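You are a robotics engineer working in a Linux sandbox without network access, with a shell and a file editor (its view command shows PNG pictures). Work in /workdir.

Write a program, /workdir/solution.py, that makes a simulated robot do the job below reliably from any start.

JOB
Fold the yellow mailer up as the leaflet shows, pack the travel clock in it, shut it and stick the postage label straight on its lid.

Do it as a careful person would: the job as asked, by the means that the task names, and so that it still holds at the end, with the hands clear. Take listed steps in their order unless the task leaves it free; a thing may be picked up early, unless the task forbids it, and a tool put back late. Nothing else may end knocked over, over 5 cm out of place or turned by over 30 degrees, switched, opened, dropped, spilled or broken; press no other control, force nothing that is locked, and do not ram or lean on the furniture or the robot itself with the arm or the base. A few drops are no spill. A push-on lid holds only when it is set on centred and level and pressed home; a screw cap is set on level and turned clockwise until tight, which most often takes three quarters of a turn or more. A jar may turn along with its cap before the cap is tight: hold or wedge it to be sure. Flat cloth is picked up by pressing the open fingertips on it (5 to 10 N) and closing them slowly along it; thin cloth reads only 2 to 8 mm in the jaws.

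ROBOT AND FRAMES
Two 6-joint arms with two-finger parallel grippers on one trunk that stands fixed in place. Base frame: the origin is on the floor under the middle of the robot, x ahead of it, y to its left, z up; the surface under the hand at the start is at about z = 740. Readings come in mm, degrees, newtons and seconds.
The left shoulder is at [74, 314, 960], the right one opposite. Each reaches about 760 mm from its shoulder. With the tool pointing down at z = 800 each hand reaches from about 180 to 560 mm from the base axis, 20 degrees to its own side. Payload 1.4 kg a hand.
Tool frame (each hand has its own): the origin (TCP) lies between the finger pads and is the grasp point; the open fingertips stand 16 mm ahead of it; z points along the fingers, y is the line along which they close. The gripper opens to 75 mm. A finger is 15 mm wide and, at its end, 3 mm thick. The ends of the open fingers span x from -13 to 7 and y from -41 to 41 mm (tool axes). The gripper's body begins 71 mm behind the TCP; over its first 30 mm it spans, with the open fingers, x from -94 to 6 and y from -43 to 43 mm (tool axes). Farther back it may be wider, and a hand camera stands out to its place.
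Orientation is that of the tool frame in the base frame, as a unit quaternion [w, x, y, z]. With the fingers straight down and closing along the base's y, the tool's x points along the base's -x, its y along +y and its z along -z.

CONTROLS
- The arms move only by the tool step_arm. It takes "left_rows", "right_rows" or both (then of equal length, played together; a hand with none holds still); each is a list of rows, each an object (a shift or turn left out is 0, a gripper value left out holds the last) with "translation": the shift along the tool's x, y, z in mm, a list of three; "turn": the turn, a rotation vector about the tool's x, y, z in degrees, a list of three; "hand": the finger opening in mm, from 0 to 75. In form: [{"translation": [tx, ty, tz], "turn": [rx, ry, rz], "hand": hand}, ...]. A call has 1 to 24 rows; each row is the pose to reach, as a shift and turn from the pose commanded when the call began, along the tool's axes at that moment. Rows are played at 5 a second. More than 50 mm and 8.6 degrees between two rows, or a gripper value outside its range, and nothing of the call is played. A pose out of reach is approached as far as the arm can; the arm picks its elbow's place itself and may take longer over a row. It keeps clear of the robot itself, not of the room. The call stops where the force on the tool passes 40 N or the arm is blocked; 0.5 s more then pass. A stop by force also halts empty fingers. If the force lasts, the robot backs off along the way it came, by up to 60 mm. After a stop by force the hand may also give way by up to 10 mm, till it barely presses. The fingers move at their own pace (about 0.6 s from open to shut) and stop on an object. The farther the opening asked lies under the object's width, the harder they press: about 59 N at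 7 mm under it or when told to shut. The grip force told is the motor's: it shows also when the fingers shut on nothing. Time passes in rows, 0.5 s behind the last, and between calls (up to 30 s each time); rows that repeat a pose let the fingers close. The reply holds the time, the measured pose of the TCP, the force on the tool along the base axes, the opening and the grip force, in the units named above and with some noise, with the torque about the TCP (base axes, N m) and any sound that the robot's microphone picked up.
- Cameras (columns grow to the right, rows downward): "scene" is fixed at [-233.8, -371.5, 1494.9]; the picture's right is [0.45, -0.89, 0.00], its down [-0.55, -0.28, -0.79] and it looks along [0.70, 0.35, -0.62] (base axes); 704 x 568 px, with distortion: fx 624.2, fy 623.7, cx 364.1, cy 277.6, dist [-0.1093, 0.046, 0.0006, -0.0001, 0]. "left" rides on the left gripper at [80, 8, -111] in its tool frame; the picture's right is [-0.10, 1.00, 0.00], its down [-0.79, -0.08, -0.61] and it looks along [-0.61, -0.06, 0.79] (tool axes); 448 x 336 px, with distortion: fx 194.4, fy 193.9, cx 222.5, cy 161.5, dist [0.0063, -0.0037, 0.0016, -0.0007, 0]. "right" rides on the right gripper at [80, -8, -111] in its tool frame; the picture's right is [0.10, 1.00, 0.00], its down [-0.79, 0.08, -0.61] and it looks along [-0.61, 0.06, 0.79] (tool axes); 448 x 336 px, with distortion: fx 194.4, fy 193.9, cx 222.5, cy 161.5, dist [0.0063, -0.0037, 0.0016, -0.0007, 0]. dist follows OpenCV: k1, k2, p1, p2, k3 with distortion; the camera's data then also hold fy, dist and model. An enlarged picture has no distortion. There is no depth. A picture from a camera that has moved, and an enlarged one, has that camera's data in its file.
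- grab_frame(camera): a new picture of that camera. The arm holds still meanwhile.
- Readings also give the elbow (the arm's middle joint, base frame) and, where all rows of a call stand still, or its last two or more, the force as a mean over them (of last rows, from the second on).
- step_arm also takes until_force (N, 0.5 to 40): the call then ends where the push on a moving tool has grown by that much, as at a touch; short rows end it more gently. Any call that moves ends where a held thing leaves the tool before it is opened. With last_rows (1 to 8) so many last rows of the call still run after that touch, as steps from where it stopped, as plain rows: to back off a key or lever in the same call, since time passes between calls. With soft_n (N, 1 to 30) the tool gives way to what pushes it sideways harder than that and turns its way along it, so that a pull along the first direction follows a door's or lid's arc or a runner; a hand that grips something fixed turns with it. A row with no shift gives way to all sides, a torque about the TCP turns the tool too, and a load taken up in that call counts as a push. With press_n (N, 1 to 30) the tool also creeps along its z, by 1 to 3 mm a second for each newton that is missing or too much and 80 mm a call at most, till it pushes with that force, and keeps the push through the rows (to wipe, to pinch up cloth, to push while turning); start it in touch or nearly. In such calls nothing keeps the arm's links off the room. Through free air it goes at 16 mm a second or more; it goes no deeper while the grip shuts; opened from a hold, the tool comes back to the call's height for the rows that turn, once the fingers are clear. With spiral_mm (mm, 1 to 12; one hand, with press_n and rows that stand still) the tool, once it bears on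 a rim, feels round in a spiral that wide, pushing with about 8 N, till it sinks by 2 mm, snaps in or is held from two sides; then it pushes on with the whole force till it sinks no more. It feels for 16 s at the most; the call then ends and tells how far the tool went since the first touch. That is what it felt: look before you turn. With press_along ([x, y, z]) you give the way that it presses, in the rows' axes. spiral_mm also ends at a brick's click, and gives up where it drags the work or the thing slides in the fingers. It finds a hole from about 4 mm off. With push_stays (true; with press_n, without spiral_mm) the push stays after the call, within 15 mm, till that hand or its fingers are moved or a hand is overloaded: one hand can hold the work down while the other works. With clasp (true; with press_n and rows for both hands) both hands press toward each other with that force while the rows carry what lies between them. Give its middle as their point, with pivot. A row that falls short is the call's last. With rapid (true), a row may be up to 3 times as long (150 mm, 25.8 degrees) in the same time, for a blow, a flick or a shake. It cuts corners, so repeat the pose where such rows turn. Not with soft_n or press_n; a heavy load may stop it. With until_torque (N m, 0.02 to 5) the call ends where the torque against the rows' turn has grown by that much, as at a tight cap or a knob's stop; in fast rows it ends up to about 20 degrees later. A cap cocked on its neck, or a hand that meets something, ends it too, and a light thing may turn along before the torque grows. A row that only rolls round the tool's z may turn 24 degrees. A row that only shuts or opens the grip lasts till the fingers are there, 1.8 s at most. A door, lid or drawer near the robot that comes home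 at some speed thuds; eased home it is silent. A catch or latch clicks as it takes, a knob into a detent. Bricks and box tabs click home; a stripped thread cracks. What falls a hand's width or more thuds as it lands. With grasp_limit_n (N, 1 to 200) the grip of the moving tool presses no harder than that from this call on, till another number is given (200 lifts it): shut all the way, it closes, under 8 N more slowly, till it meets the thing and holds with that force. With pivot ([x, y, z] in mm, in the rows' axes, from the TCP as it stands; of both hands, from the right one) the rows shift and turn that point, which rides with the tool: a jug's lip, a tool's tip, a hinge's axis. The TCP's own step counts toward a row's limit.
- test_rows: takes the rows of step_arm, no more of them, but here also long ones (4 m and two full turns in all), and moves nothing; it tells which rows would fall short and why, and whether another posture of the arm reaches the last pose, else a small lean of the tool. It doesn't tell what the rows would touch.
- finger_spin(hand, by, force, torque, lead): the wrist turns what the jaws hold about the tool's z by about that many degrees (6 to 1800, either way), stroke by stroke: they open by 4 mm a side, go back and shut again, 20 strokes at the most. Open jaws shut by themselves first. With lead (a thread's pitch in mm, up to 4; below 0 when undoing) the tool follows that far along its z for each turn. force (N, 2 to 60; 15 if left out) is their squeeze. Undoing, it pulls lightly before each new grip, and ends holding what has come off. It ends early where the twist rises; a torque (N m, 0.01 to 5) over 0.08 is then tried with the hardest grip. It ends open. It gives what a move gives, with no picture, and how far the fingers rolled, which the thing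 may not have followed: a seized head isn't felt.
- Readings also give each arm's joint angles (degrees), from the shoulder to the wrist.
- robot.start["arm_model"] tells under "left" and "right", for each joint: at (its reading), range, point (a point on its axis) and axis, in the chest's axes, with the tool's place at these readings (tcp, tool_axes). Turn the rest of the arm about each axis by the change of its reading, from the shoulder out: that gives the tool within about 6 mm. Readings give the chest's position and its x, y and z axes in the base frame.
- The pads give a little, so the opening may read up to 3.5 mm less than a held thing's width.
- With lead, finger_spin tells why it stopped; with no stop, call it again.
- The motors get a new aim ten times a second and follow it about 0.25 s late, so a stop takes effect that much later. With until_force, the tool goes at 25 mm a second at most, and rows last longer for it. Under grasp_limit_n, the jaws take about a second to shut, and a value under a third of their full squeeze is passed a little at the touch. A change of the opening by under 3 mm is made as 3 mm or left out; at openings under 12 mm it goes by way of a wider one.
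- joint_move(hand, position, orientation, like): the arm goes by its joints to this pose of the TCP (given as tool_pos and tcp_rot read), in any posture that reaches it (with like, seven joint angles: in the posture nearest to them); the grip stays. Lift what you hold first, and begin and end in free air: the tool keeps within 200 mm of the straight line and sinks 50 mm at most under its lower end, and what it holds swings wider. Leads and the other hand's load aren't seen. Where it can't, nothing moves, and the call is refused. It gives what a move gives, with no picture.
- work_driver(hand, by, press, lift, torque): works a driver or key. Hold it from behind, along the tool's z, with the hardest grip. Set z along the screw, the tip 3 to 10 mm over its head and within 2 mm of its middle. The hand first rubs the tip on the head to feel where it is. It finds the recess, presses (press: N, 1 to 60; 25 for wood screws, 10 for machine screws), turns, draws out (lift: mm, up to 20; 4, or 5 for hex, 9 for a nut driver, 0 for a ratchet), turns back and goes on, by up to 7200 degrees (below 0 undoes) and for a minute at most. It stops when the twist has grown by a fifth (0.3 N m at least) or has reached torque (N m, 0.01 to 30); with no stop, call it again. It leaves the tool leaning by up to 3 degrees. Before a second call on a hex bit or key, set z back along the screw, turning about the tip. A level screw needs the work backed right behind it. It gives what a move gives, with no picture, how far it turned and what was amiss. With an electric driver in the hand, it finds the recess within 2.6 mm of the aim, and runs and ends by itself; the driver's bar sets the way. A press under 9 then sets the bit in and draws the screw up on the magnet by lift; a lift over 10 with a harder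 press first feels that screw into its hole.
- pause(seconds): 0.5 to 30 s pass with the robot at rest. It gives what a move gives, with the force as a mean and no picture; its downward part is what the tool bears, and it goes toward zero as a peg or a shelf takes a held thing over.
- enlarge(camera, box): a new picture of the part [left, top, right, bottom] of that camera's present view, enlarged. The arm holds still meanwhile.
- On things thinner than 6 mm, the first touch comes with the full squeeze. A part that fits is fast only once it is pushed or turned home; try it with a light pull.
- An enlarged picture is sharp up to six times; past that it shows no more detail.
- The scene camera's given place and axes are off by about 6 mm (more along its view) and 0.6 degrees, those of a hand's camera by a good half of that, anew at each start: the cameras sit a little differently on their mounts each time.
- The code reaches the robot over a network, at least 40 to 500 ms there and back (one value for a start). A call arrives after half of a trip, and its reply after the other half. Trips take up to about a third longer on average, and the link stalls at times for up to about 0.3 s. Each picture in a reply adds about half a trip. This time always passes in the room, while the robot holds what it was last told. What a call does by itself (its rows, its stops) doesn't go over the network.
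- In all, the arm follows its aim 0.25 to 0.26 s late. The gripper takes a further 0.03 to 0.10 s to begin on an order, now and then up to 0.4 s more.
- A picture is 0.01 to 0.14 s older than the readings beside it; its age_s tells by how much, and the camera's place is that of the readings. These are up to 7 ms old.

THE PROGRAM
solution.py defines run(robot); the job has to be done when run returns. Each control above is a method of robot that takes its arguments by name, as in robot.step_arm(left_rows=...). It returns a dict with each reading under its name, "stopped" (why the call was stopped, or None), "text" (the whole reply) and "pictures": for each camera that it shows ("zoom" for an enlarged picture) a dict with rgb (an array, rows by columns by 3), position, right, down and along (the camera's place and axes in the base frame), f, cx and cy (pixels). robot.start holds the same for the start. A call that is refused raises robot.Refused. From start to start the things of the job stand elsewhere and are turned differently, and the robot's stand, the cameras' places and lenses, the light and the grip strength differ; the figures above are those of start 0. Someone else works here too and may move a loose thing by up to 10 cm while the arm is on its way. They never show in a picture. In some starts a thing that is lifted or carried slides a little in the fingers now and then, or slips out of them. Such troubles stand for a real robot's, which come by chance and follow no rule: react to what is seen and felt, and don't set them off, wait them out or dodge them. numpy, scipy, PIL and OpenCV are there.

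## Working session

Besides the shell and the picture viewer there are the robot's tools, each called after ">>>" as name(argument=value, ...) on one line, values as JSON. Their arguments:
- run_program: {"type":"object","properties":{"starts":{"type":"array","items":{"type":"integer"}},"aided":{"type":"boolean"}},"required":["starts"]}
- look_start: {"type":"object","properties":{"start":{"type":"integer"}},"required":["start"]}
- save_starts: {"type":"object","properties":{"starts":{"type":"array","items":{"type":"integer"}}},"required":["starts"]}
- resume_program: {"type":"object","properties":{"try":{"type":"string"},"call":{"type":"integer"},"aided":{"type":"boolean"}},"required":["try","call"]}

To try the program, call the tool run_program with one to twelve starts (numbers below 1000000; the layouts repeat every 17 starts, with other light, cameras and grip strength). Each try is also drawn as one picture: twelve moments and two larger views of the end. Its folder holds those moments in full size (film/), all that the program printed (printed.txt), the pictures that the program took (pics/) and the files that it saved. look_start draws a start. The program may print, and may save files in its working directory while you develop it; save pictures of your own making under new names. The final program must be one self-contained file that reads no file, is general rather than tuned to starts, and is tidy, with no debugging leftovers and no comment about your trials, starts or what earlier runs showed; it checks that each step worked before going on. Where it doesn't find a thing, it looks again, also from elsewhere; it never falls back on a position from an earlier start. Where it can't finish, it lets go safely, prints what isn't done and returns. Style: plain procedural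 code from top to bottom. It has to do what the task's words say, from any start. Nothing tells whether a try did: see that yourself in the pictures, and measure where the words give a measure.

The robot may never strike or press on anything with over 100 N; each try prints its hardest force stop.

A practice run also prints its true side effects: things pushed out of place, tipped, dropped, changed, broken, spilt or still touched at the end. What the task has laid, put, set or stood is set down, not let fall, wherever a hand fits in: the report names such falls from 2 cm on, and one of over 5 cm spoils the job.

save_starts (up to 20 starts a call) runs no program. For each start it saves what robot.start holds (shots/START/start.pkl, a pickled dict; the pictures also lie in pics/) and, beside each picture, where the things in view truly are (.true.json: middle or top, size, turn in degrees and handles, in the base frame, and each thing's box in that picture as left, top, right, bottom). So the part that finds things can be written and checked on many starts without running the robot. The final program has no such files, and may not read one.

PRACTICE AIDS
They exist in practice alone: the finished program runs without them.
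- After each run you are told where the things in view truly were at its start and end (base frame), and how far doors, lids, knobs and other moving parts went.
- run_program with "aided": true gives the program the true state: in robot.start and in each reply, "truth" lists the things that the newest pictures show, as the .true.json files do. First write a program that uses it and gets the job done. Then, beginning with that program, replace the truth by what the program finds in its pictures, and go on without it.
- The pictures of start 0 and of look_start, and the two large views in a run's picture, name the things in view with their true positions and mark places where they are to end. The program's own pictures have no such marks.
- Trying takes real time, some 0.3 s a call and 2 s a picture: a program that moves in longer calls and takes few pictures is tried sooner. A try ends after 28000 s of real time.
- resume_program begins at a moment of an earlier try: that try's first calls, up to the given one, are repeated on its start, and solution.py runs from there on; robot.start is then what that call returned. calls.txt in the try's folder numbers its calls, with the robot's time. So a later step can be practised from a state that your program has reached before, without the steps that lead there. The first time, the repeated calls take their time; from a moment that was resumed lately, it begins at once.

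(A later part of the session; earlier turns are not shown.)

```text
truly, parts that move: yellow mailer right outer wall turns from 90 (shut) to 0 (open) degrees: -0 at the start, -0 to 90.5 on the way, 89.4 at the end; yellow mailer right wall top turns from 90 (shut) to 0 (open) degrees: 0 at the start, 0 to 98.8 on the way, 91.9 at the end; yellow mailer right front ear turns from 90 (shut) to 0 (open) degrees: -0 at the start, -1.3 to 144.3 on the way, 89.4 at the end; yellow mailer right back ear turns from 90 (shut) to 0 (open) degrees: 0 at the start, -6.8 to 132.3 on the way, 89.4 at the end; yellow mailer left inner wall turns from 90 (shut) to 0 (open) degrees: 0 at the start, 0 to 121.5 on the way, 96.6 at the end; yellow mailer right inner wall turns from 90 (shut) to 0 (open) degrees: 0 at the start, 0 to 109 on the way, 87.2 at the end; yellow mailer front wall turns from 90 (shut) to 0 (open) degrees: 0 at the start, 0 to 134.8 on the way, 90.5 at the end; yellow mailer back wall turns from 90 (shut) to 0 (open) degrees: -0 at the start, -0.5 to 90.9 on the way, 90.4 at the end
Stopped: the mailer is not in the shape expected. Not done: packing the clock, shutting the lid, sticking on the label.

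start 214: the program ran to its end; ended at 52 s after 33 calls; force stops 0; side effects: none; picture: runs/100_start214/film.png
truly, at the start (base frame, mm): yellow mailer middle [270.0, 215.0, 741.0], turned -96.0 degrees; travel clock middle [319.0, 456.0, 752.0], turned 26.0 degrees; yellow mailer inside top [274.0, 215.0, 743.0], turned -96.0 degrees; postage label middle [411.0, -120.0, 815.0], turned -87.0 degrees; yellow mailer left inner wall middle [288.0, 381.0, 741.0], turned to 0.0 degrees (shut 90.0, open 0.0); yellow mailer left wall top middle [285.0, 354.0, 741.0], turned to -0.0 degrees (shut 90.0, open 0.0); yellow mailer left outer wall middle [282.0, 327.0, 741.0], turned to -0.0 degrees (shut 90.0, open 0.0); yellow mailer right inner wall middle [252.0, 50.0, 741.0], turned to 0.0 degrees (shut 90.0, open 0.0); yellow mailer right wall top middle [255.0, 76.0, 741.0], turned to 0.0 degrees (shut 90.0, open 0.0); yellow mailer left front ear middle [208.0, 329.0, 741.0], turned to -0.0 degrees (shut 90.0, open 0.0); yellow mailer left back ear middle [355.0, 314.0, 741.0], turned to 0.0 degrees (shut 90.0, open 0.0); yellow mailer right outer wall middle [258.0, 103.0, 741.0], turned to -0.0 degrees (shut 90.0, open 0.0); yellow mailer right back ear middle [332.0, 101.0, 741.0], turned to 0.0 degrees (shut 90.0, open 0.0); yellow mailer right front ear middle [185.0, 117.0, 741.0], turned to -0.0 degrees (shut 90.0, open 0.0); yellow mailer front wall middle [195.0, 223.0, 741.0], turned to 0.0 degrees (shut 90.0, open 0.0); yellow mailer right lid wing middle [410.0, 106.0, 741.0], turned to 0.0 degrees (shut 90.0, open 0.0)
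truly, at the end (base frame, mm): yellow mailer middle [270.0, 215.0, 741.0], turned -96.0 degrees; travel clock middle [319.0, 456.0, 752.0], turned 26.0 degrees; yellow mailer inside top [274.0, 215.0, 743.0], turned -96.0 degrees; postage label middle [411.0, -120.0, 815.0], turned -87.0 degrees; yellow mailer left outer wall middle [282.0, 327.0, 741.0], turned to -0.0 degrees (shut 90.0, open 0.0); yellow mailer left wall top middle [285.0, 354.0, 741.0], turned to -0.0 degrees (shut 90.0, open 0.0); yellow mailer left back ear middle [355.0, 314.0, 741.0], turned to 0.0 degrees (shut 90.0, open 0.0); yellow mailer left inner wall middle [288.0, 381.0, 741.0], turned to 0.0 degrees (shut 90.0, open 0.0); yellow mailer left front ear middle [208.0, 329.0, 741.0], turned to -0.0 degrees (shut 90.0, open 0.0); yellow mailer back wall middle [345.0, 207.0, 741.0], turned to -0.0 degrees (shut 90.0, open 0.0); letter box door of flat 7 middle [462.0, -446.0, 1007.0], turned to 0.0 degrees (shut 0.0, open 88.0); yellow mailer left lid wing middle [430.0, 293.0, 741.0], turned to 0.0 degrees (shut 90.0, open 0.0); yellow mailer front wall middle [195.0, 223.0, 741.0], turned to 0.0 degrees (shut 90.0, open 0.0); label feeder middle [452.0, -118.0, 777.0], turned -87.0 degrees; yellow mailer lid middle [419.0, 199.0, 741.0], turned to -0.0 degrees (shut 90.0, open 0.0); yellow mailer right outer wall middle [258.0, 103.0, 741.0], turned to -0.0 degrees (shut 90.0, open 0.0)
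truly, parts that move: yellow mailer left inner wall turns from 90 (shut) to 0 (open) degrees: 0 at the start, 0 to 0 on the way, 0 at the end; yellow mailer left wall top turns from 90 (shut) to 0 (open) degrees: -0 at the start, -0 to -0 on the way, -0 at the end; yellow mailer left outer wall turns from 90 (shut) to 0 (open) degrees: -0 at the start, -0 to -0 on the way, -0 at the end; yellow mailer right inner wall turns from 90 (shut) to 0 (open) degrees: 0 at the start, 0 to 0 on the way, 0 at the end; yellow mailer right wall top turns from 90 (shut) to 0 (open) degrees: 0 at the start, 0 to 0 on the way, 0 at the end; yellow mailer left front ear turns from 90 (shut) to 0 (open) degrees: -0 at the start, -0 to -0 on the way, -0 at the end; yellow mailer left back ear turns from 90 (shut) to 0 (open) degrees: 0 at the start, 0 to 0 on the way, 0 at the end; yellow mailer right outer wall turns from 90 (shut) to 0 (open) degrees: -0 at the start, -0 to -0 on the way, -0 at the end
Stopped: an arm fell short. Not done: laying out the blank, raising the front and back walls, closing the side walls, packing the clock, shutting the lid, sticking on the label.

start 209: the program ran to its end; ended at 1140 s after 536 calls; force stops 0; side effects: none; picture: runs/100_start209/film.png
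truly, at the start (base frame, mm): yellow mailer middle [317.0, 93.0, 741.0], turned -110.0 degrees; travel clock middle [331.0, 342.0, 752.0], turned 95.0 degrees; yellow mailer inside top [321.0, 91.0, 743.0], turned -110.0 degrees; postage label middle [385.0, -232.0, 815.0], turned -67.0 degrees; yellow mailer left inner wall middle [373.0, 249.0, 741.0], turned to 0.0 degrees (shut 90.0, open 0.0); yellow mailer left wall top middle [364.0, 224.0, 741.0], turned to -0.0 degrees (shut 90.0, open 0.0); yellow mailer left outer wall middle [355.0, 199.0, 741.0], turned to -0.0 degrees (shut 90.0, open 0.0); yellow mailer left front ear middle [283.0, 218.0, 741.0], turned to -0.0 degrees (shut 90.0, open 0.0); yellow mailer right wall top middle [270.0, -39.0, 741.0], turned to 0.0 degrees (shut 90.0, open 0.0); yellow mailer right outer wall middle [280.0, -13.0, 741.0], turned to -0.0 degrees (shut 90.0, open 0.0); yellow mailer right inner wall middle [262.0, -64.0, 741.0], turned to 0.0 degrees (shut 90.0, open 0.0); yellow mailer left back ear middle [423.0, 169.0, 741.0], turned to 0.0 degrees (shut 90.0, open 0.0); yellow mailer right front ear middle [212.0, 17.0, 741.0], turned to -0.0 degrees (shut 90.0, open 0.0); yellow mailer right back ear middle [351.0, -33.0, 741.0], turned to 0.0 degrees (shut 90.0, open 0.0); yellow mailer front wall middle [246.0, 118.0, 741.0], turned to 0.0 degrees (shut 90.0, open 0.0); yellow mailer back wall middle [389.0, 67.0, 741.0], turned to -0.0 degrees (shut 90.0, open 0.0)
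truly, at the end (base frame, mm): yellow mailer middle [389.0, 71.0, 741.0], turned -92.0 degrees; yellow mailer inside top [393.0, 71.0, 743.0], turned -92.0 degrees; postage label middle [385.0, -232.0, 815.0], turned -67.0 degrees; label feeder middle [423.0, -216.0, 777.0], turned -67.0 degrees; yellow mailer left wall top middle [391.0, 157.0, 790.0], turned to 88.0 degrees (shut 90.0, open 0.0); yellow mailer left lid wing middle [389.0, 149.0, 778.0], turned to 88.3 degrees (shut 90.0, open 0.0); yellow mailer left outer wall middle [391.0, 160.0, 766.0], turned to 89.4 degrees (shut 90.0, open 0.0); yellow mailer left inner wall middle [391.0, 153.0, 767.0], turned to 91.2 degrees (shut 90.0, open 0.0); yellow mailer right wall top middle [386.0, -14.0, 789.0], turned to 92.1 degrees (shut 90.0, open 0.0); yellow mailer right lid wing middle [385.0, -6.0, 778.0], turned to 88.3 degrees (shut 90.0, open 0.0); yellow mailer right outer wall middle [386.0, -17.0, 766.0], turned to 89.4 degrees (shut 90.0, open 0.0); yellow mailer tuck flap middle [340.0, 73.0, 779.0], turned to 94.8 degrees (shut 90.0, open 0.0); yellow mailer lid middle [390.0, 71.0, 795.0], turned to 83.7 degrees (shut 90.0, open 0.0); yellow mailer right back ear middle [415.0, -14.0, 764.0], turned to 89.4 degrees (shut 90.0, open 0.0); yellow mailer front wall middle [337.0, 73.0, 765.0], turned to 89.3 degrees (shut 90.0, open 0.0); letter box door of flat 8 middle [192.0, -546.0, 1007.0], turned to 0.0 degrees (shut 0.0, open 88.0)
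truly, parts that move: yellow mailer left inner wall turns from 90 (shut) to 0 (open) degrees: 0 at the start, 0 to 121.9 on the way, 91.2 at the end; yellow mailer left wall top turns from 90 (shut) to 0 (open) degrees: -0 at the start, -0.1 to 90.8 on the way, 88 at the end; yellow mailer left outer wall turns from 90 (shut) to 0 (open) degrees: -0 at the start, -0 to 93.7 on the way, 89.4 at the end; yellow mailer left front ear turns from 90 (shut) to 0 (open) degrees: -0 at the start, -1.5 to 145.1 on the way, 89.4 at the end; yellow mailer right wall top turns from 90 (shut) to 0 (open) degrees: 0 at the start, 0 to 98.7 on the way, 92.1 at the end; yellow mailer right outer wall turns from 90 (shut) to 0 (open) degrees: -0 at the start, -0 to 90.6 on the way, 89.4 at the end; yellow mailer right inner wall turns from 90 (shut) to 0 (open) degrees: 0 at the start, 0 to 109 on the way, 87 at the end; yellow mailer left back ear turns from 90 (shut) to 0 (open) degrees: 0 at the start, -6.4 to 137.5 on the way, 89.4 at the end
Stopped: the lid would not stay shut. Not done: shutting the lid, sticking on the label.

start 211: the program ran to its end; ended at 1304 s after 533 calls; force stops 0; side effects: none; picture: runs/100_start211/film.png
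truly, at the start (base frame, mm): yellow mailer middle [334.0, 7.0, 741.0], turned 6.0 degrees; travel clock middle [397.0, 360.0, 752.0], turned 127.0 degrees; yellow mailer inside top [334.0, 11.0, 743.0], turned 6.0 degrees; postage label middle [414.0, -267.0, 815.0], turned -68.0 degrees; yellow mailer lid middle [319.0, 156.0, 741.0], turned to -0.0 degrees (shut 90.0, open 0.0); yellow mailer right lid wing middle [413.0, 166.0, 741.0], turned to 0.0 degrees (shut 90.0, open 0.0); yellow mailer tuck flap middle [312.0, 226.0, 741.0], turned to 0.0 degrees (shut 90.0, open 0.0); yellow mailer back wall middle [327.0, 82.0, 741.0], turned to -0.0 degrees (shut 90.0, open 0.0); yellow mailer front wall middle [342.0, -68.0, 741.0], turned to 0.0 degrees (shut 90.0, open 0.0); yellow mailer right back ear middle [433.0, 92.0, 741.0], turned to 0.0 degrees (shut 90.0, open 0.0); yellow mailer left lid wing middle [225.0, 147.0, 741.0], turned to 0.0 degrees (shut 90.0, open 0.0); yellow mailer left front ear middle [235.0, -78.0, 741.0], turned to -0.0 degrees (shut 90.0, open 0.0); yellow mailer left outer wall middle [222.0, -4.0, 741.0], turned to -0.0 degrees (shut 90.0, open 0.0); yellow mailer left back ear middle [220.0, 70.0, 741.0], turned to 0.0 degrees (shut 90.0, open 0.0); yellow mailer right front ear middle [448.0, -56.0, 741.0], turned to -0.0 degrees (shut 90.0, open 0.0); yellow mailer left wall top middle [195.0, -7.0, 741.0], turned to -0.0 degrees (shut 90.0, open 0.0)
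truly, at the end (base frame, mm): yellow mailer middle [380.0, 74.0, 741.0], turned -89.0 degrees; yellow mailer inside top [384.0, 74.0, 743.0], turned -89.0 degrees; postage label middle [383.0, 56.0, 789.0], turned -89.0 degrees; label feeder middle [452.0, -252.0, 777.0], turned -68.0 degrees; yellow mailer left wall top middle [379.0, 159.0, 789.0], turned to 92.3 degrees (shut 90.0, open 0.0); yellow mailer left outer wall middle [379.0, 162.0, 766.0], turned to 89.4 degrees (shut 90.0, open 0.0); yellow mailer left lid wing middle [379.0, 151.0, 770.0], turned to 88.6 degrees (shut 90.0, open 0.0); yellow mailer left inner wall middle [379.0, 155.0, 766.0], turned to 86.8 degrees (shut 90.0, open 0.0); yellow mailer right wall top middle [381.0, -11.0, 789.0], turned to 91.8 degrees (shut 90.0, open 0.0); yellow mailer right outer wall middle [382.0, -15.0, 766.0], turned to 89.4 degrees (shut 90.0, open 0.0); yellow mailer right lid wing middle [382.0, -3.0, 770.0], turned to 88.6 degrees (shut 90.0, open 0.0); yellow mailer right inner wall middle [381.0, -7.0, 766.0], turned to 87.3 degrees (shut 90.0, open 0.0); yellow mailer right back ear middle [410.0, -11.0, 764.0], turned to 89.4 degrees (shut 90.0, open 0.0); yellow mailer lid middle [381.0, 74.0, 787.0], turned to 91.5 degrees (shut 90.0, open 0.0); yellow mailer front wall middle [328.0, 73.0, 765.0], turned to 89.4 degrees (shut 90.0, open 0.0); yellow mailer tuck flap middle [331.0, 73.0, 764.0], turned to 88.0 degrees (shut 90.0, open 0.0)
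truly, parts that move: yellow mailer lid turns from 90 (shut) to 0 (open) degrees: -0 at the start, -2.3 to 91.5 on the way, 91.5 at the end; yellow mailer right lid wing turns from 90 (shut) to 0 (open) degrees: 0 at the start, -0.2 to 143.3 on the way, 88.6 at the end; yellow mailer tuck flap turns from 90 (shut) to 0 (open) degrees: 0 at the start, -1.1 to 127.4 on the way, 88 at the end; yellow mailer back wall turns from 90 (shut) to 0 (open) degrees: -0 at the start, -0 to 91.6 on the way, 91.2 at the end; yellow mailer front wall turns from 90 (shut) to 0 (open) degrees: 0 at the start, 0 to 134.6 on the way, 89.4 at the end; yellow mailer right back ear turns from 90 (shut) to 0 (open) degrees: 0 at the start, -6.7 to 134.1 on the way, 89.4 at the end; yellow mailer left lid wing turns from 90 (shut) to 0 (open) degrees: 0 at the start, -21 to 142.7 on the way, 88.6 at the end; yellow mailer left front ear turns from 90 (shut) to 0 (open) degrees: -0 at the start, -1 to 142.6 on the way, 89.4 at the end
The mailer is folded, packed, shut and labelled.

start 206: the program ran to its end; ended at 1091 s after 513 calls; force stops 0; side effects: none; picture: runs/100_start206/film.png
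truly, at the start (base frame, mm): yellow mailer middle [453.0, -25.0, 741.0], turned -84.0 degrees; travel clock middle [529.0, 404.0, 752.0], turned -66.0 degrees; yellow mailer inside top [457.0, -25.0, 743.0], turned -84.0 degrees; postage label middle [553.0, -321.0, 815.0], turned -61.0 degrees; letter box lock of flat 8 middle [292.0, -560.0, 990.0], turned to 0.0 degrees (shut 0.0, open 90.0); letter box lock of flat 6 middle [292.0, -560.0, 1115.0], turned to 0.0 degrees (shut 0.0, open 90.0); letter box door of flat 8 middle [392.0, -546.0, 1007.0], turned to 0.0 degrees (shut 0.0, open 88.0); letter flap of flat 8 middle [392.0, -546.0, 1040.0], turned to -0.0 degrees (shut 0.0, open 80.0); letter box door of flat 6 middle [392.0, -546.0, 1132.0], turned to 0.0 degrees (shut 0.0, open 88.0); letter flap of flat 6 middle [392.0, -546.0, 1165.0], turned to -0.0 degrees (shut 0.0, open 80.0); letter box lock of flat 7 middle [562.0, -560.0, 990.0], turned to 0.0 degrees (shut 0.0, open 90.0); letter box lock of flat 5 middle [562.0, -560.0, 1115.0], turned to 0.0 degrees (shut 0.0, open 90.0); letter box door of flat 7 middle [662.0, -546.0, 1007.0], turned to 0.0 degrees (shut 0.0, open 88.0); letter flap of flat 7 middle [662.0, -546.0, 1040.0], turned to -0.0 degrees (shut 0.0, open 80.0); letter box door of flat 5 middle [662.0, -546.0, 1132.0], turned to 0.0 degrees (shut 0.0, open 88.0); label feeder middle [589.0, -301.0, 777.0], turned -61.0 degrees
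truly, at the end (base frame, mm): yellow mailer middle [385.0, 52.0, 741.0], turned -89.0 degrees; yellow mailer inside top [389.0, 52.0, 743.0], turned -89.0 degrees; postage label middle [384.0, 31.0, 789.0], turned -90.0 degrees; yellow mailer left wall top middle [384.0, 137.0, 789.0], turned to 93.5 degrees (shut 90.0, open 0.0); yellow mailer right wall top middle [386.0, -34.0, 789.0], turned to 93.9 degrees (shut 90.0, open 0.0); yellow mailer left outer wall middle [384.0, 140.0, 766.0], turned to 89.4 degrees (shut 90.0, open 0.0); yellow mailer left lid wing middle [384.0, 129.0, 770.0], turned to 88.6 degrees (shut 90.0, open 0.0); yellow mailer left inner wall middle [384.0, 133.0, 766.0], turned to 85.6 degrees (shut 90.0, open 0.0); yellow mailer right outer wall middle [386.0, -37.0, 766.0], turned to 89.4 degrees (shut 90.0, open 0.0); yellow mailer right lid wing middle [386.0, -26.0, 770.0], turned to 88.6 degrees (shut 90.0, open 0.0); yellow mailer right inner wall middle [385.0, -30.0, 766.0], turned to 85.2 degrees (shut 90.0, open 0.0); yellow mailer right back ear middle [414.0, -33.0, 764.0], turned to 89.4 degrees (shut 90.0, open 0.0); letter box door of flat 8 middle [392.0, -546.0, 1007.0], turned to 0.0 degrees (shut 0.0, open 88.0); yellow mailer lid middle [385.0, 52.0, 787.0], turned to 91.4 degrees (shut 90.0, open 0.0); letter flap of flat 8 middle [392.0, -546.0, 1040.0], turned to -0.0 degrees (shut 0.0, open 80.0); yellow mailer front wall middle [333.0, 51.0, 765.0], turned to 89.3 degrees (shut 90.0, open 0.0)
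truly, parts that move: letter box lock of flat 8 turns from 0 (shut) to 90 (open) degrees: 0 at the start, 0 to 0 on the way, 0 at the end; letter box lock of flat 6 turns from 0 (shut) to 90 (open) degrees: 0 at the start, 0 to 0 on the way, 0 at the end; letter box door of flat 8 turns from 0 (shut) to 88 (open) degrees: 0 at the start, 0 to 0 on the way, 0 at the end; letter flap of flat 8 turns from 0 (shut) to 80 (open) degrees: -0 at the start, -0 to -0 on the way, -0 at the end; letter box door of flat 6 turns from 0 (shut) to 88 (open) degrees: 0 at the start, 0 to 0 on the way, 0 at the end; letter flap of flat 6 turns from 0 (shut) to 80 (open) degrees: -0 at the start, -0 to -0 on the way, -0 at the end; letter box lock of flat 7 turns from 0 (shut) to 90 (open) degrees: 0 at the start, 0 to 0 on the way, 0 at the end; letter box lock of flat 5 turns from 0 (shut) to 90 (open) degrees: 0 at the start, 0 to 0 on the way, 0 at the end
The mailer is folded, packed, shut and labelled.

start 204: the program ran to its end; ended at 1173 s after 499 calls; force stops 0; side effects: none; picture: runs/100_start204/film.png
truly, at the start (base frame, mm): yellow mailer middle [297.0, 98.0, 741.0], turned -72.0 degrees; travel clock middle [406.0, 403.0, 752.0], turned -163.0 degrees; yellow mailer inside top [300.0, 99.0, 743.0], turned -72.0 degrees; postage label middle [423.0, -301.0, 815.0], turned -68.0 degrees; letter box door of flat 8 middle [242.0, -546.0, 1007.0], turned to 0.0 degrees (shut 0.0, open 88.0); letter flap of flat 8 middle [242.0, -546.0, 1040.0], turned to -0.0 degrees (shut 0.0, open 80.0); letter box lock of flat 7 middle [412.0, -560.0, 990.0], turned to 0.0 degrees (shut 0.0, open 90.0); letter box door of flat 6 middle [242.0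, -546.0, 1132.0], turned to 0.0 degrees (shut 0.0, open 88.0); letter box door of flat 7 middle [512.0, -546.0, 1007.0], turned to 0.0 degrees (shut 0.0, open 88.0); letter flap of flat 7 middle [512.0, -546.0, 1040.0], turned to -0.0 degrees (shut 0.0, open 80.0); label feeder middle [461.0, -285.0, 777.0], turned -68.0 degrees; yellow mailer left inner wall middle [246.0, 256.0, 741.0], turned to 0.0 degrees (shut 90.0, open 0.0); yellow mailer left wall top middle [254.0, 231.0, 741.0], turned to -0.0 degrees (shut 90.0, open 0.0); yellow mailer left outer wall middle [262.0, 205.0, 741.0], turned to -0.0 degrees (shut 90.0, open 0.0); yellow mailer left back ear middle [335.0, 222.0, 741.0], turned to 0.0 degrees (shut 90.0, open 0.0); yellow mailer right inner wall middle [347.0, -61.0, 741.0], turned to 0.0 degrees (shut 90.0, open 0.0)
truly, at the end (base frame, mm): yellow mailer middle [386.0, 42.0, 741.0], turned -87.0 degrees; yellow mailer inside top [390.0, 42.0, 743.0], turned -87.0 degrees; postage label middle [388.0, 23.0, 790.0], turned -88.0 degrees; label feeder middle [461.0, -285.0, 777.0], turned -68.0 degrees; yellow mailer right wall top middle [391.0, -43.0, 789.0], turned to 92.2 degrees (shut 90.0, open 0.0); yellow mailer left wall top middle [382.0, 127.0, 789.0], turned to 93.3 degrees (shut 90.0, open 0.0); yellow mailer right outer wall middle [391.0, -47.0, 766.0], turned to 89.4 degrees (shut 90.0, open 0.0); yellow mailer right lid wing middle [390.0, -35.0, 770.0], turned to 88.6 degrees (shut 90.0, open 0.0); yellow mailer right inner wall middle [390.0, -39.0, 766.0], turned to 87.0 degrees (shut 90.0, open 0.0); yellow mailer left outer wall middle [382.0, 130.0, 766.0], turned to 89.4 degrees (shut 90.0, open 0.0); yellow mailer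 left lid wing middle [383.0, 119.0, 770.0], turned to 88.6 degrees (shut 90.0, open 0.0); yellow mailer left inner wall middle [383.0, 123.0, 766.0], turned to 85.9 degrees (shut 90.0, open 0.0); yellow mailer right back ear middle [419.0, -42.0, 764.0], turned to 89.4 degrees (shut 90.0, open 0.0); letter box door of flat 8 middle [242.0, -546.0, 1007.0], turned to 0.0 degrees (shut 0.0, open 88.0); letter flap of flat 8 middle [242.0, -546.0, 1040.0], turned to -0.0 degrees (shut 0.0, open 80.0); yellow mailer lid middle [387.0, 42.0, 787.0], turned to 91.5 degrees (shut 90.0, open 0.0)
truly, parts that move: letter box door of flat 8 turns from 0 (shut) to 88 (open) degrees: 0 at the start, 0 to 0 on the way, 0 at the end; letter flap of flat 8 turns from 0 (shut) to 80 (open) degrees: -0 at the start, -0 to -0 on the way, -0 at the end; letter box lock of flat 7 turns from 0 (shut) to 90 (open) degrees: 0 at the start, 0 to 0 on the way, 0 at the end; letter box door of flat 6 turns from 0 (shut) to 88 (open) degrees: 0 at the start, 0 to 0 on the way, 0 at the end; letter box door of flat 7 turns from 0 (shut) to 88 (open) degrees: 0 at the start, 0 to 0 on the way, 0 at the end; letter flap of flat 7 turns from 0 (shut) to 80 (open) degrees: -0 at the start, -0 to -0 on the way, -0 at the end; yellow mailer left inner wall turns from 90 (shut) to 0 (open) degrees: 0 at the start, 0 to 120.6 on the way, 85.9 at the end; yellow mailer left wall top turns from 90 (shut) to 0 (open) degrees: -0 at the start, -0.2 to 94.7 on the way, 93.3 at the end
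The mailer is folded, packed, shut and labelled.

start 207: the program ran to its end; ended at 1052 s after 508 calls; force stops 0; side effects: none; picture: runs/100_start207/film.png
truly, at the start (base frame, mm): yellow mailer middle [422.0, 139.0, 741.0], turned -104.0 degrees; travel clock middle [386.0, 424.0, 752.0], turned 29.0 degrees; yellow mailer inside top [426.0, 138.0, 743.0], turned -104.0 degrees; postage label middle [471.0, -230.0, 815.0], turned -64.0 degrees; letter box door of flat 8 middle [292.0, -496.0, 1007.0], turned to 0.0 degrees (shut 0.0, open 88.0); letter flap of flat 8 middle [292.0, -496.0, 1040.0], turned to -0.0 degrees (shut 0.0, open 80.0); letter box lock of flat 8 middle [192.0, -510.0, 990.0], turned to 0.0 degrees (shut 0.0, open 90.0); letter box lock of flat 7 middle [462.0, -510.0, 990.0], turned to 0.0 degrees (shut 0.0, open 90.0); letter box door of flat 6 middle [292.0, -496.0, 1132.0], turned to 0.0 degrees (shut 0.0, open 88.0); yellow mailer left front ear middle [376.0, 261.0, 741.0], turned to -0.0 degrees (shut 90.0, open 0.0); letter box lock of flat 6 middle [192.0, -510.0, 1115.0], turned to 0.0 degrees (shut 0.0, open 90.0); yellow mailer left outer wall middle [450.0, 248.0, 741.0], turned to -0.0 degrees (shut 90.0, open 0.0); yellow mailer left wall top middle [456.0, 275.0, 741.0], turned to -0.0 degrees (shut 90.0, open 0.0); yellow mailer front wall middle [349.0, 158.0, 741.0], turned to 0.0 degrees (shut 90.0, open 0.0); yellow mailer left inner wall middle [463.0, 301.0, 741.0], turned to 0.0 degrees (shut 90.0, open 0.0); yellow mailer left back ear middle [520.0, 225.0, 741.0], turned to 0.0 degrees (shut 90.0, open 0.0)
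truly, at the end (base frame, mm): yellow mailer middle [376.0, 65.0, 741.0], turned -90.0 degrees; yellow mailer inside top [380.0, 65.0, 743.0], turned -90.0 degrees; postage label middle [376.0, 45.0, 790.0], turned -90.0 degrees; yellow mailer left wall top middle [375.0, 150.0, 789.0], turned to 93.6 degrees (shut 90.0, open 0.0); letter box door of flat 8 middle [292.0, -496.0, 1007.0], turned to 0.0 degrees (shut 0.0, open 88.0); letter flap of flat 8 middle [292.0, -496.0, 1040.0], turned to -0.0 degrees (shut 0.0, open 80.0); yellow mailer left outer wall middle [375.0, 153.0, 766.0], turned to 89.4 degrees (shut 90.0, open 0.0); yellow mailer left lid wing middle [375.0, 142.0, 770.0], turned to 88.6 degrees (shut 90.0, open 0.0); yellow mailer left inner wall middle [375.0, 146.0, 766.0], turned to 85.5 degrees (shut 90.0, open 0.0); yellow mailer right wall top middle [376.0, -21.0, 789.0], turned to 92.0 degrees (shut 90.0, open 0.0); label feeder middle [508.0, -212.0, 777.0], turned -64.0 degrees; letter box lock of flat 8 middle [192.0, -510.0, 990.0], turned to 0.0 degrees (shut 0.0, open 90.0); yellow mailer right outer wall middle [376.0, -24.0, 766.0], turned to 89.4 degrees (shut 90.0, open 0.0); letter box door of flat 6 middle [292.0, -496.0, 1132.0], turned to 0.0 degrees (shut 0.0, open 88.0); yellow mailer right lid wing middle [376.0, -13.0, 770.0], turned to 88.6 degrees (shut 90.0, open 0.0); yellow mailer right inner wall middle [376.0, -17.0, 766.0], turned to 87.1 degrees (shut 90.0, open 0.0)
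truly, parts that move: letter box door of flat 8 turns from 0 (shut) to 88 (open) degrees: 0 at the start, 0 to 0 on the way, 0 at the end; letter flap of flat 8 turns from 0 (shut) to 80 (open) degrees: -0 at the start, -0 to -0 on the way, -0 at the end; letter box lock of flat 8 turns from 0 (shut) to 90 (open) degrees: 0 at the start, 0 to 0 on the way, 0 at the end; letter box lock of flat 7 turns from 0 (shut) to 90 (open) degrees: 0 at the start, 0 to 0 on the way, 0 at the end; letter box door of flat 6 turns from 0 (shut) to 88 (open) degrees: 0 at the start, 0 to 0 on the way, 0 at the end; yellow mailer left front ear turns from 90 (shut) to 0 (open) degrees: -0 at the start, -1.7 to 144.3 on the way, 89.4 at the end; letter box lock of flat 6 turns from 0 (shut) to 90 (open) degrees: 0 at the start, 0 to 0 on the way, 0 at the end; yellow mailer left outer wall turns from 90 (shut) to 0 (open) degrees: -0 at the start, -0 to 92.3 on the way, 89.4 at the end
The mailer is folded, packed, shut and labelled.

start 215: the program ran to its end; ended at 1177 s after 505 calls; force stops 0; side effects: none; picture: runs/100_start215/film.png
truly, at the start (base frame, mm): yellow mailer middle [457.0, 163.0, 741.0], turned -62.0 degrees; travel clock middle [508.0, 414.0, 752.0], turned 157.0 degrees; yellow mailer inside top [461.0, 165.0, 743.0], turned -62.0 degrees; postage label middle [538.0, -241.0, 815.0], turned -106.0 degrees; letter box door of flat 8 middle [342.0, -496.0, 1007.0], turned to 0.0 degrees (shut 0.0, open 88.0); letter box lock of flat 8 middle [242.0, -510.0, 990.0], turned to 0.0 degrees (shut 0.0, open 90.0); letter flap of flat 8 middle [342.0, -496.0, 1040.0], turned to -0.0 degrees (shut 0.0, open 80.0); letter box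 door of flat 6 middle [342.0, -496.0, 1132.0], turned to 0.0 degrees (shut 0.0, open 88.0); letter box lock of flat 7 middle [512.0, -510.0, 990.0], turned to 0.0 degrees (shut 0.0, open 90.0); letter box door of flat 7 middle [612.0, -496.0, 1007.0], turned to 0.0 degrees (shut 0.0, open 88.0); letter flap of flat 7 middle [612.0, -496.0, 1040.0], turned to -0.0 degrees (shut 0.0, open 80.0); yellow mailer left inner wall middle [378.0, 309.0, 741.0], turned to 0.0 degrees (shut 90.0, open 0.0); label feeder middle [577.0, -252.0, 777.0], turned -106.0 degrees; yellow mailer left wall top middle [390.0, 286.0, 741.0], turned to -0.0 degrees (shut 90.0, open 0.0); yellow mailer left outer wall middle [403.0, 262.0, 741.0], turned to -0.0 degrees (shut 90.0, open 0.0); yellow mailer left front ear middle [341.0, 221.0, 741.0], turned to -0.0 degrees (shut 90.0, open 0.0)
truly, at the end (base frame, mm): yellow mailer middle [377.0, 71.0, 741.0], turned -88.0 degrees; yellow mailer inside top [381.0, 71.0, 743.0], turned -88.0 degrees; postage label middle [380.0, 50.0, 789.0], turned -88.0 degrees; yellow mailer left wall top middle [374.0, 156.0, 790.0], turned to 90.3 degrees (shut 90.0, open 0.0); yellow mailer left outer wall middle [374.0, 160.0, 766.0], turned to 89.4 degrees (shut 90.0, open 0.0); letter box door of flat 8 middle [342.0, -496.0, 1007.0], turned to 0.0 degrees (shut 0.0, open 88.0); yellow mailer left lid wing middle [374.0, 149.0, 770.0], turned to 88.6 degrees (shut 90.0, open 0.0); yellow mailer left inner wall middle [374.0, 153.0, 766.0], turned to 88.8 degrees (shut 90.0, open 0.0); letter flap of flat 8 middle [342.0, -496.0, 1040.0], turned to -0.0 degrees (shut 0.0, open 80.0); yellow mailer right wall top middle [380.0, -14.0, 789.0],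 turned to 94.5 degrees (shut 90.0, open 0.0); letter box lock of flat 8 middle [242.0, -510.0, 990.0], turned to 0.0 degrees (shut 0.0, open 90.0); yellow mailer right outer wall middle [380.0, -17.0, 766.0], turned to 89.4 degrees (shut 90.0, open 0.0); yellow mailer right lid wing middle [380.0, -6.0, 770.0], turned to 88.6 degrees (shut 90.0, open 0.0); yellow mailer right inner wall middle [380.0, -10.0, 766.0], turned to 84.7 degrees (shut 90.0, open 0.0); letter box door of flat 6 middle [342.0, -496.0, 1132.0], turned to 0.0 degrees (shut 0.0, open 88.0); yellow mailer right back ear middle [409.0, -13.0, 764.0], turned to 89.4 degrees (shut 90.0, open 0.0)
truly, parts that move: letter box door of flat 8 turns from 0 (shut) to 88 (open) degrees: 0 at the start, 0 to 0 on the way, 0 at the end; letter box lock of flat 8 turns from 0 (shut) to 90 (open) degrees: 0 at the start, 0 to 0 on the way, 0 at the end; letter flap of flat 8 turns from 0 (shut) to 80 (open) degrees: -0 at the start, -0 to -0 on the way, -0 at the end; letter box door of flat 6 turns from 0 (shut) to 88 (open) degrees: 0 at the start, 0 to 0 on the way, 0 at the end; letter box lock of flat 7 turns from 0 (shut) to 90 (open) degrees: 0 at the start, 0 to 0 on the way, 0 at the end; letter box door of flat 7 turns from 0 (shut) to 88 (open) degrees: 0 at the start, 0 to 0 on the way, 0 at the end; letter flap of flat 7 turns from 0 (shut) to 80 (open) degrees: -0 at the start, -0 to -0 on the way, -0 at the end; yellow mailer left inner wall turns from 90 (shut) to 0 (open) degrees: 0 at the start, 0 to 120.3 on the way, 88.8 at the end
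The mailer is folded, packed, shut and labelled.

start 219: the program ran to its end; ended at 1111 s after 520 calls; force stops 0; side effects: none; picture: runs/100_start219/film.png
truly, at the start (base frame, mm): yellow mailer middle [339.0, 125.0, 741.0], turned -121.0 degrees; travel clock middle [338.0, 460.0, 752.0], turned 149.0 degrees; yellow mailer inside top [342.0, 123.0, 743.0], turned -121.0 degrees; postage label middle [422.0, -227.0, 815.0], turned -74.0 degrees; letter box door of flat 8 middle [242.0, -496.0, 1007.0], turned to 0.0 degrees (shut 0.0, open 88.0); letter flap of flat 8 middle [242.0, -496.0, 1040.0], turned to -0.0 degrees (shut 0.0, open 80.0); letter box lock of flat 7 middle [412.0, -510.0, 990.0], turned to 0.0 degrees (shut 0.0, open 90.0); letter box door of flat 6 middle [242.0, -496.0, 1132.0], turned to 0.0 degrees (shut 0.0, open 88.0); letter box lock of flat 5 middle [412.0, -510.0, 1115.0], turned to 0.0 degrees (shut 0.0, open 90.0); letter box door of flat 7 middle [512.0, -496.0, 1007.0], turned to 0.0 degrees (shut 0.0, open 88.0); letter flap of flat 6 middle [242.0, -496.0, 1165.0], turned to -0.0 degrees (shut 0.0, open 80.0); letter flap of flat 7 middle [512.0, -496.0, 1040.0], turned to -0.0 degrees (shut 0.0, open 80.0); yellow mailer left front ear middle [330.0, 255.0, 741.0], turned to -0.0 degrees (shut 90.0, open 0.0); letter box door of flat 5 middle [512.0, -496.0, 1132.0], turned to 0.0 degrees (shut 0.0, open 88.0); label feeder middle [462.0, -216.0, 777.0], turned -74.0 degrees; yellow mailer front wall middle [274.0, 163.0, 741.0], turned to 0.0 degrees (shut 90.0, open 0.0)
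truly, at the end (base frame, mm): yellow mailer middle [380.0, 72.0, 741.0], turned -89.0 degrees; yellow mailer inside top [384.0, 72.0, 743.0], turned -89.0 degrees; postage label middle [384.0, 52.0, 790.0], turned -89.0 degrees; label feeder middle [462.0, -216.0, 777.0], turned -74.0 degrees; yellow mailer left wall top middle [378.0, 157.0, 789.0], turned to 91.3 degrees (shut 90.0, open 0.0); yellow mailer left outer wall middle [378.0, 160.0, 766.0], turned to 89.4 degrees (shut 90.0, open 0.0); yellow mailer left lid wing middle [379.0, 149.0, 770.0], turned to 88.6 degrees (shut 90.0, open 0.0); yellow mailer left inner wall middle [378.0, 153.0, 766.0], turned to 87.9 degrees (shut 90.0, open 0.0); letter box door of flat 8 middle [242.0, -496.0, 1007.0], turned to 0.0 degrees (shut 0.0, open 88.0); letter flap of flat 8 middle [242.0, -496.0, 1040.0], turned to -0.0 degrees (shut 0.0, open 80.0); yellow mailer right wall top middle [382.0, -13.0, 789.0], turned to 94.9 degrees (shut 90.0, open 0.0); yellow mailer right outer wall middle [383.0, -17.0, 766.0], turned to 89.4 degrees (shut 90.0, open 0.0); letter box lock of flat 7 middle [412.0, -510.0, 990.0], turned to 0.0 degrees (shut 0.0, open 90.0); yellow mailer right lid wing middle [383.0, -6.0, 770.0], turned to 88.6 degrees (shut 90.0, open 0.0); yellow mailer right inner wall middle [382.0, -10.0, 766.0], turned to 84.3 degrees (shut 90.0, open 0.0); yellow mailer right back ear middle [411.0, -13.0, 764.0], turned to 89.4 degrees (shut 90.0, open 0.0)
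truly, parts that move: letter box door of flat 8 turns from 0 (shut) to 88 (open) degrees: 0 at the start, 0 to 0 on the way, 0 at the end; letter flap of flat 8 turns from 0 (shut) to 80 (open) degrees: -0 at the start, -0 to -0 on the way, -0 at the end; letter box lock of flat 7 turns from 0 (shut) to 90 (open) degrees: 0 at the start, 0 to 0 on the way, 0 at the end; letter box door of flat 6 turns from 0 (shut) to 88 (open) degrees: 0 at the start, 0 to 0 on the way, 0 at the end; letter box lock of flat 5 turns from 0 (shut) to 90 (open) degrees: 0 at the start, 0 to 0 on the way, 0 at the end; letter box door of flat 7 turns from 0 (shut) to 88 (open) degrees: 0 at the start, 0 to 0 on the way, 0 at the end; letter flap of flat 6 turns from 0 (shut) to 80 (open) degrees: -0 at the start, -0 to -0 on the way, -0 at the end; letter flap of flat 7 turns from 0 (shut) to 80 (open) degrees: -0 at the start, -0 to -0 on the way, -0 at the end
The mailer is folded, packed, shut and labelled.

start 220: the program ran to its end; ended at 1146 s after 537 calls; force stops 0; side effects: none; picture: runs/100_start220/film.png
truly, at the start (base frame, mm): yellow mailer middle [342.0, 1.0, 741.0], turned -77.0 degrees; travel clock middle [382.0, 288.0, 752.0], turned -53.0 degrees; yellow mailer inside top [346.0, 2.0, 743.0], turned -77.0 degrees; postage label middle [431.0, -357.0, 815.0], turned -65.0 degrees; yellow mailer left outer wall middle [316.0, 111.0, 741.0], turned to -0.0 degrees (shut 90.0, open 0.0); yellow mailer left wall top middle [310.0, 137.0, 741.0], turned to -0.0 degrees (shut 90.0, open 0.0); yellow mailer left inner wall middle [304.0, 163.0, 741.0], turned to 0.0 degrees (shut 90.0, open 0.0); yellow mailer left back ear middle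 [390.0, 123.0, 741.0], turned to 0.0 degrees (shut 90.0, open 0.0); yellow mailer left front ear middle [245.0, 88.0, 741.0], turned to -0.0 degrees (shut 90.0, open 0.0); yellow mailer right front ear middle [295.0, -120.0, 741.0], turned to -0.0 degrees (shut 90.0, open 0.0); yellow mailer right wall top middle [374.0, -135.0, 741.0], turned to 0.0 degrees (shut 90.0, open 0.0); yellow mailer right outer wall middle [368.0, -108.0, 741.0], turned to -0.0 degrees (shut 90.0, open 0.0); yellow mailer right inner wall middle [380.0, -161.0, 741.0], turned to 0.0 degrees (shut 90.0, open 0.0); yellow mailer back wall middle [416.0, 19.0, 741.0], turned to -0.0 degrees (shut 90.0, open 0.0); yellow mailer front wall middle [269.0, -16.0, 741.0], turned to 0.0 degrees (shut 90.0, open 0.0); yellow mailer left lid wing middle [467.0, 128.0, 741.0], turned to 0.0 degrees (shut 90.0, open 0.0)
truly, at the end (base frame, mm): yellow mailer middle [391.0, 25.0, 741.0], turned -88.0 degrees; yellow mailer inside top [395.0, 25.0, 743.0], turned -88.0 degrees; postage label middle [393.0, 2.0, 789.0], turned -89.0 degrees; yellow mailer right wall top middle [394.0, -60.0, 789.0], turned to 94.2 degrees (shut 90.0, open 0.0); yellow mailer right outer wall middle [394.0, -63.0, 766.0], turned to 89.4 degrees (shut 90.0, open 0.0); yellow mailer right lid wing middle [394.0, -52.0, 770.0], turned to 88.6 degrees (shut 90.0, open 0.0); yellow mailer right inner wall middle [394.0, -56.0, 766.0], turned to 84.9 degrees (shut 90.0, open 0.0); label feeder middle [469.0, -340.0, 777.0], turned -65.0 degrees; yellow mailer left wall top middle [388.0, 111.0, 790.0], turned to 88.9 degrees (shut 90.0, open 0.0); yellow mailer right back ear middle [423.0, -59.0, 764.0], turned to 89.4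 degrees (shut 90.0, open 0.0); yellow mailer left outer wall middle [388.0, 114.0, 766.0], turned to 89.4 degrees (shut 90.0, open 0.0); yellow mailer left inner wall middle [388.0, 107.0, 766.0], turned to 90.3 degrees (shut 90.0, open 0.0); yellow mailer left lid wing middle [389.0, 103.0, 770.0], turned to 88.6 degrees (shut 90.0, open 0.0); yellow mailer lid middle [392.0, 25.0, 787.0], turned to 91.4 degrees (shut 90.0, open 0.0); yellow mailer front wall middle [339.0, 24.0, 765.0], turned to 89.3 degrees (shut 90.0, open 0.0); yellow mailer tuck flap middle [342.0, 23.0, 764.0], turned to 88.0 degrees (shut 90.0, open 0.0)
truly, parts that move: yellow mailer left outer wall turns from 90 (shut) to 0 (open) degrees: -0 at the start, -0 to 93.2 on the way, 89.4 at the end; yellow mailer left wall top turns from 90 (shut) to 0 (open) degrees: -0 at the start, -0.1 to 90.3 on the way, 88.9 at the end; yellow mailer left inner wall turns from 90 (shut) to 0 (open) degrees: 0 at the start, 0 to 122.7 on the way, 90.3 at the end; yellow mailer left back ear turns from 90 (shut) to 0 (open) degrees: 0 at the start, -6.8 to 141.4 on the way, 89.4 at the end; yellow mailer left front ear turns from 90 (shut) to 0 (open) degrees: -0 at the start, -2.2 to 139.6 on the way, 89.4 at the end; yellow mailer right front ear turns from 90 (shut) to 0 (open) degrees: -0 at the start, -2.2 to 138.1 on the way, 89.4 at the end; yellow mailer right wall top turns from 90 (shut) to 0 (open) degrees: 0 at the start, 0 to 99 on the way, 94.2 at the end; yellow mailer right outer wall turns from 90 (shut) to 0 (open) degrees: -0 at the start, -0 to 90.6 on the way, 89.4 at the end
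The mailer is folded, packed, shut and labelled.
```

```bash
cd /workdir && ls runs/100_start210 runs/100_start214 runs/100_start209 && cat runs/100_start214/printed.txt && cat runs/100_start214/calls.txt | cut -c1-220 && ls runs/100_start214/pics
```

```text
runs/100_start209:
calls.txt
film
film.png
pics
printed.txt
solution.py

runs/100_start210:
calls.txt
film
film.png
pics
printed.txt
solution.py

runs/100_start214:
calls.txt
film
film.png
pics
printed.txt
solution.py
Stopped: an arm fell short. Not done: laying out the blank, raising the front and back walls, closing the side walls, packing the clock, shutting the lid, sticking on the label.
1 2.3 s step_arm
2 2.8 s grab_frame
3 3.4 s grab_frame
4 5.0 s grab_frame
5 7.5 s step_arm
6 7.9 s grab_frame
7 8.5 s enlarge
8 11.6 s step_arm
9 12.0 s grab_frame
10 12.6 s enlarge
11 15.4 s step_arm
12 15.8 s grab_frame
13 19.5 s step_arm
14 20.0 s grab_frame
15 23.1 s step_arm
16 23.6 s grab_frame
17 24.2 s grab_frame
18 27.0 s step_arm
19 27.4 s grab_frame
20 28.1 s enlarge
21 31.0 s step_arm
22 31.5 s grab_frame
23 32.1 s enlarge
24 34.9 s step_arm
25 37.0 s step_arm
26 39.2 s step_arm
27 40.7 s step_arm
28 42.7 s step_arm
29 44.3 s step_arm
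30 45.8 s step_arm
31 47.1 s joint_move
32 49.1 s step_arm
33 51.9 s step_arm
000_left.json
000_left.png
000_right.json
000_right.png
000_scene.json
000_scene.png
002_left.json
002_left.png
003_right.json
003_right.png
004_right.json
004_right.png
007_left.json
007_left.png
008_zoom.json
008_zoom.png
010_left.json
010_left.png
011_zoom.json
011_zoom.png
014_left.json
014_left.png
017_left.json
017_left.png
019_right.json
019_right.png
020_left.json
020_left.png
023_right.json
023_right.png
024_zoom.json
024_zoom.png
026_right.json
026_right.png
027_zoom.json
027_zoom.png
```

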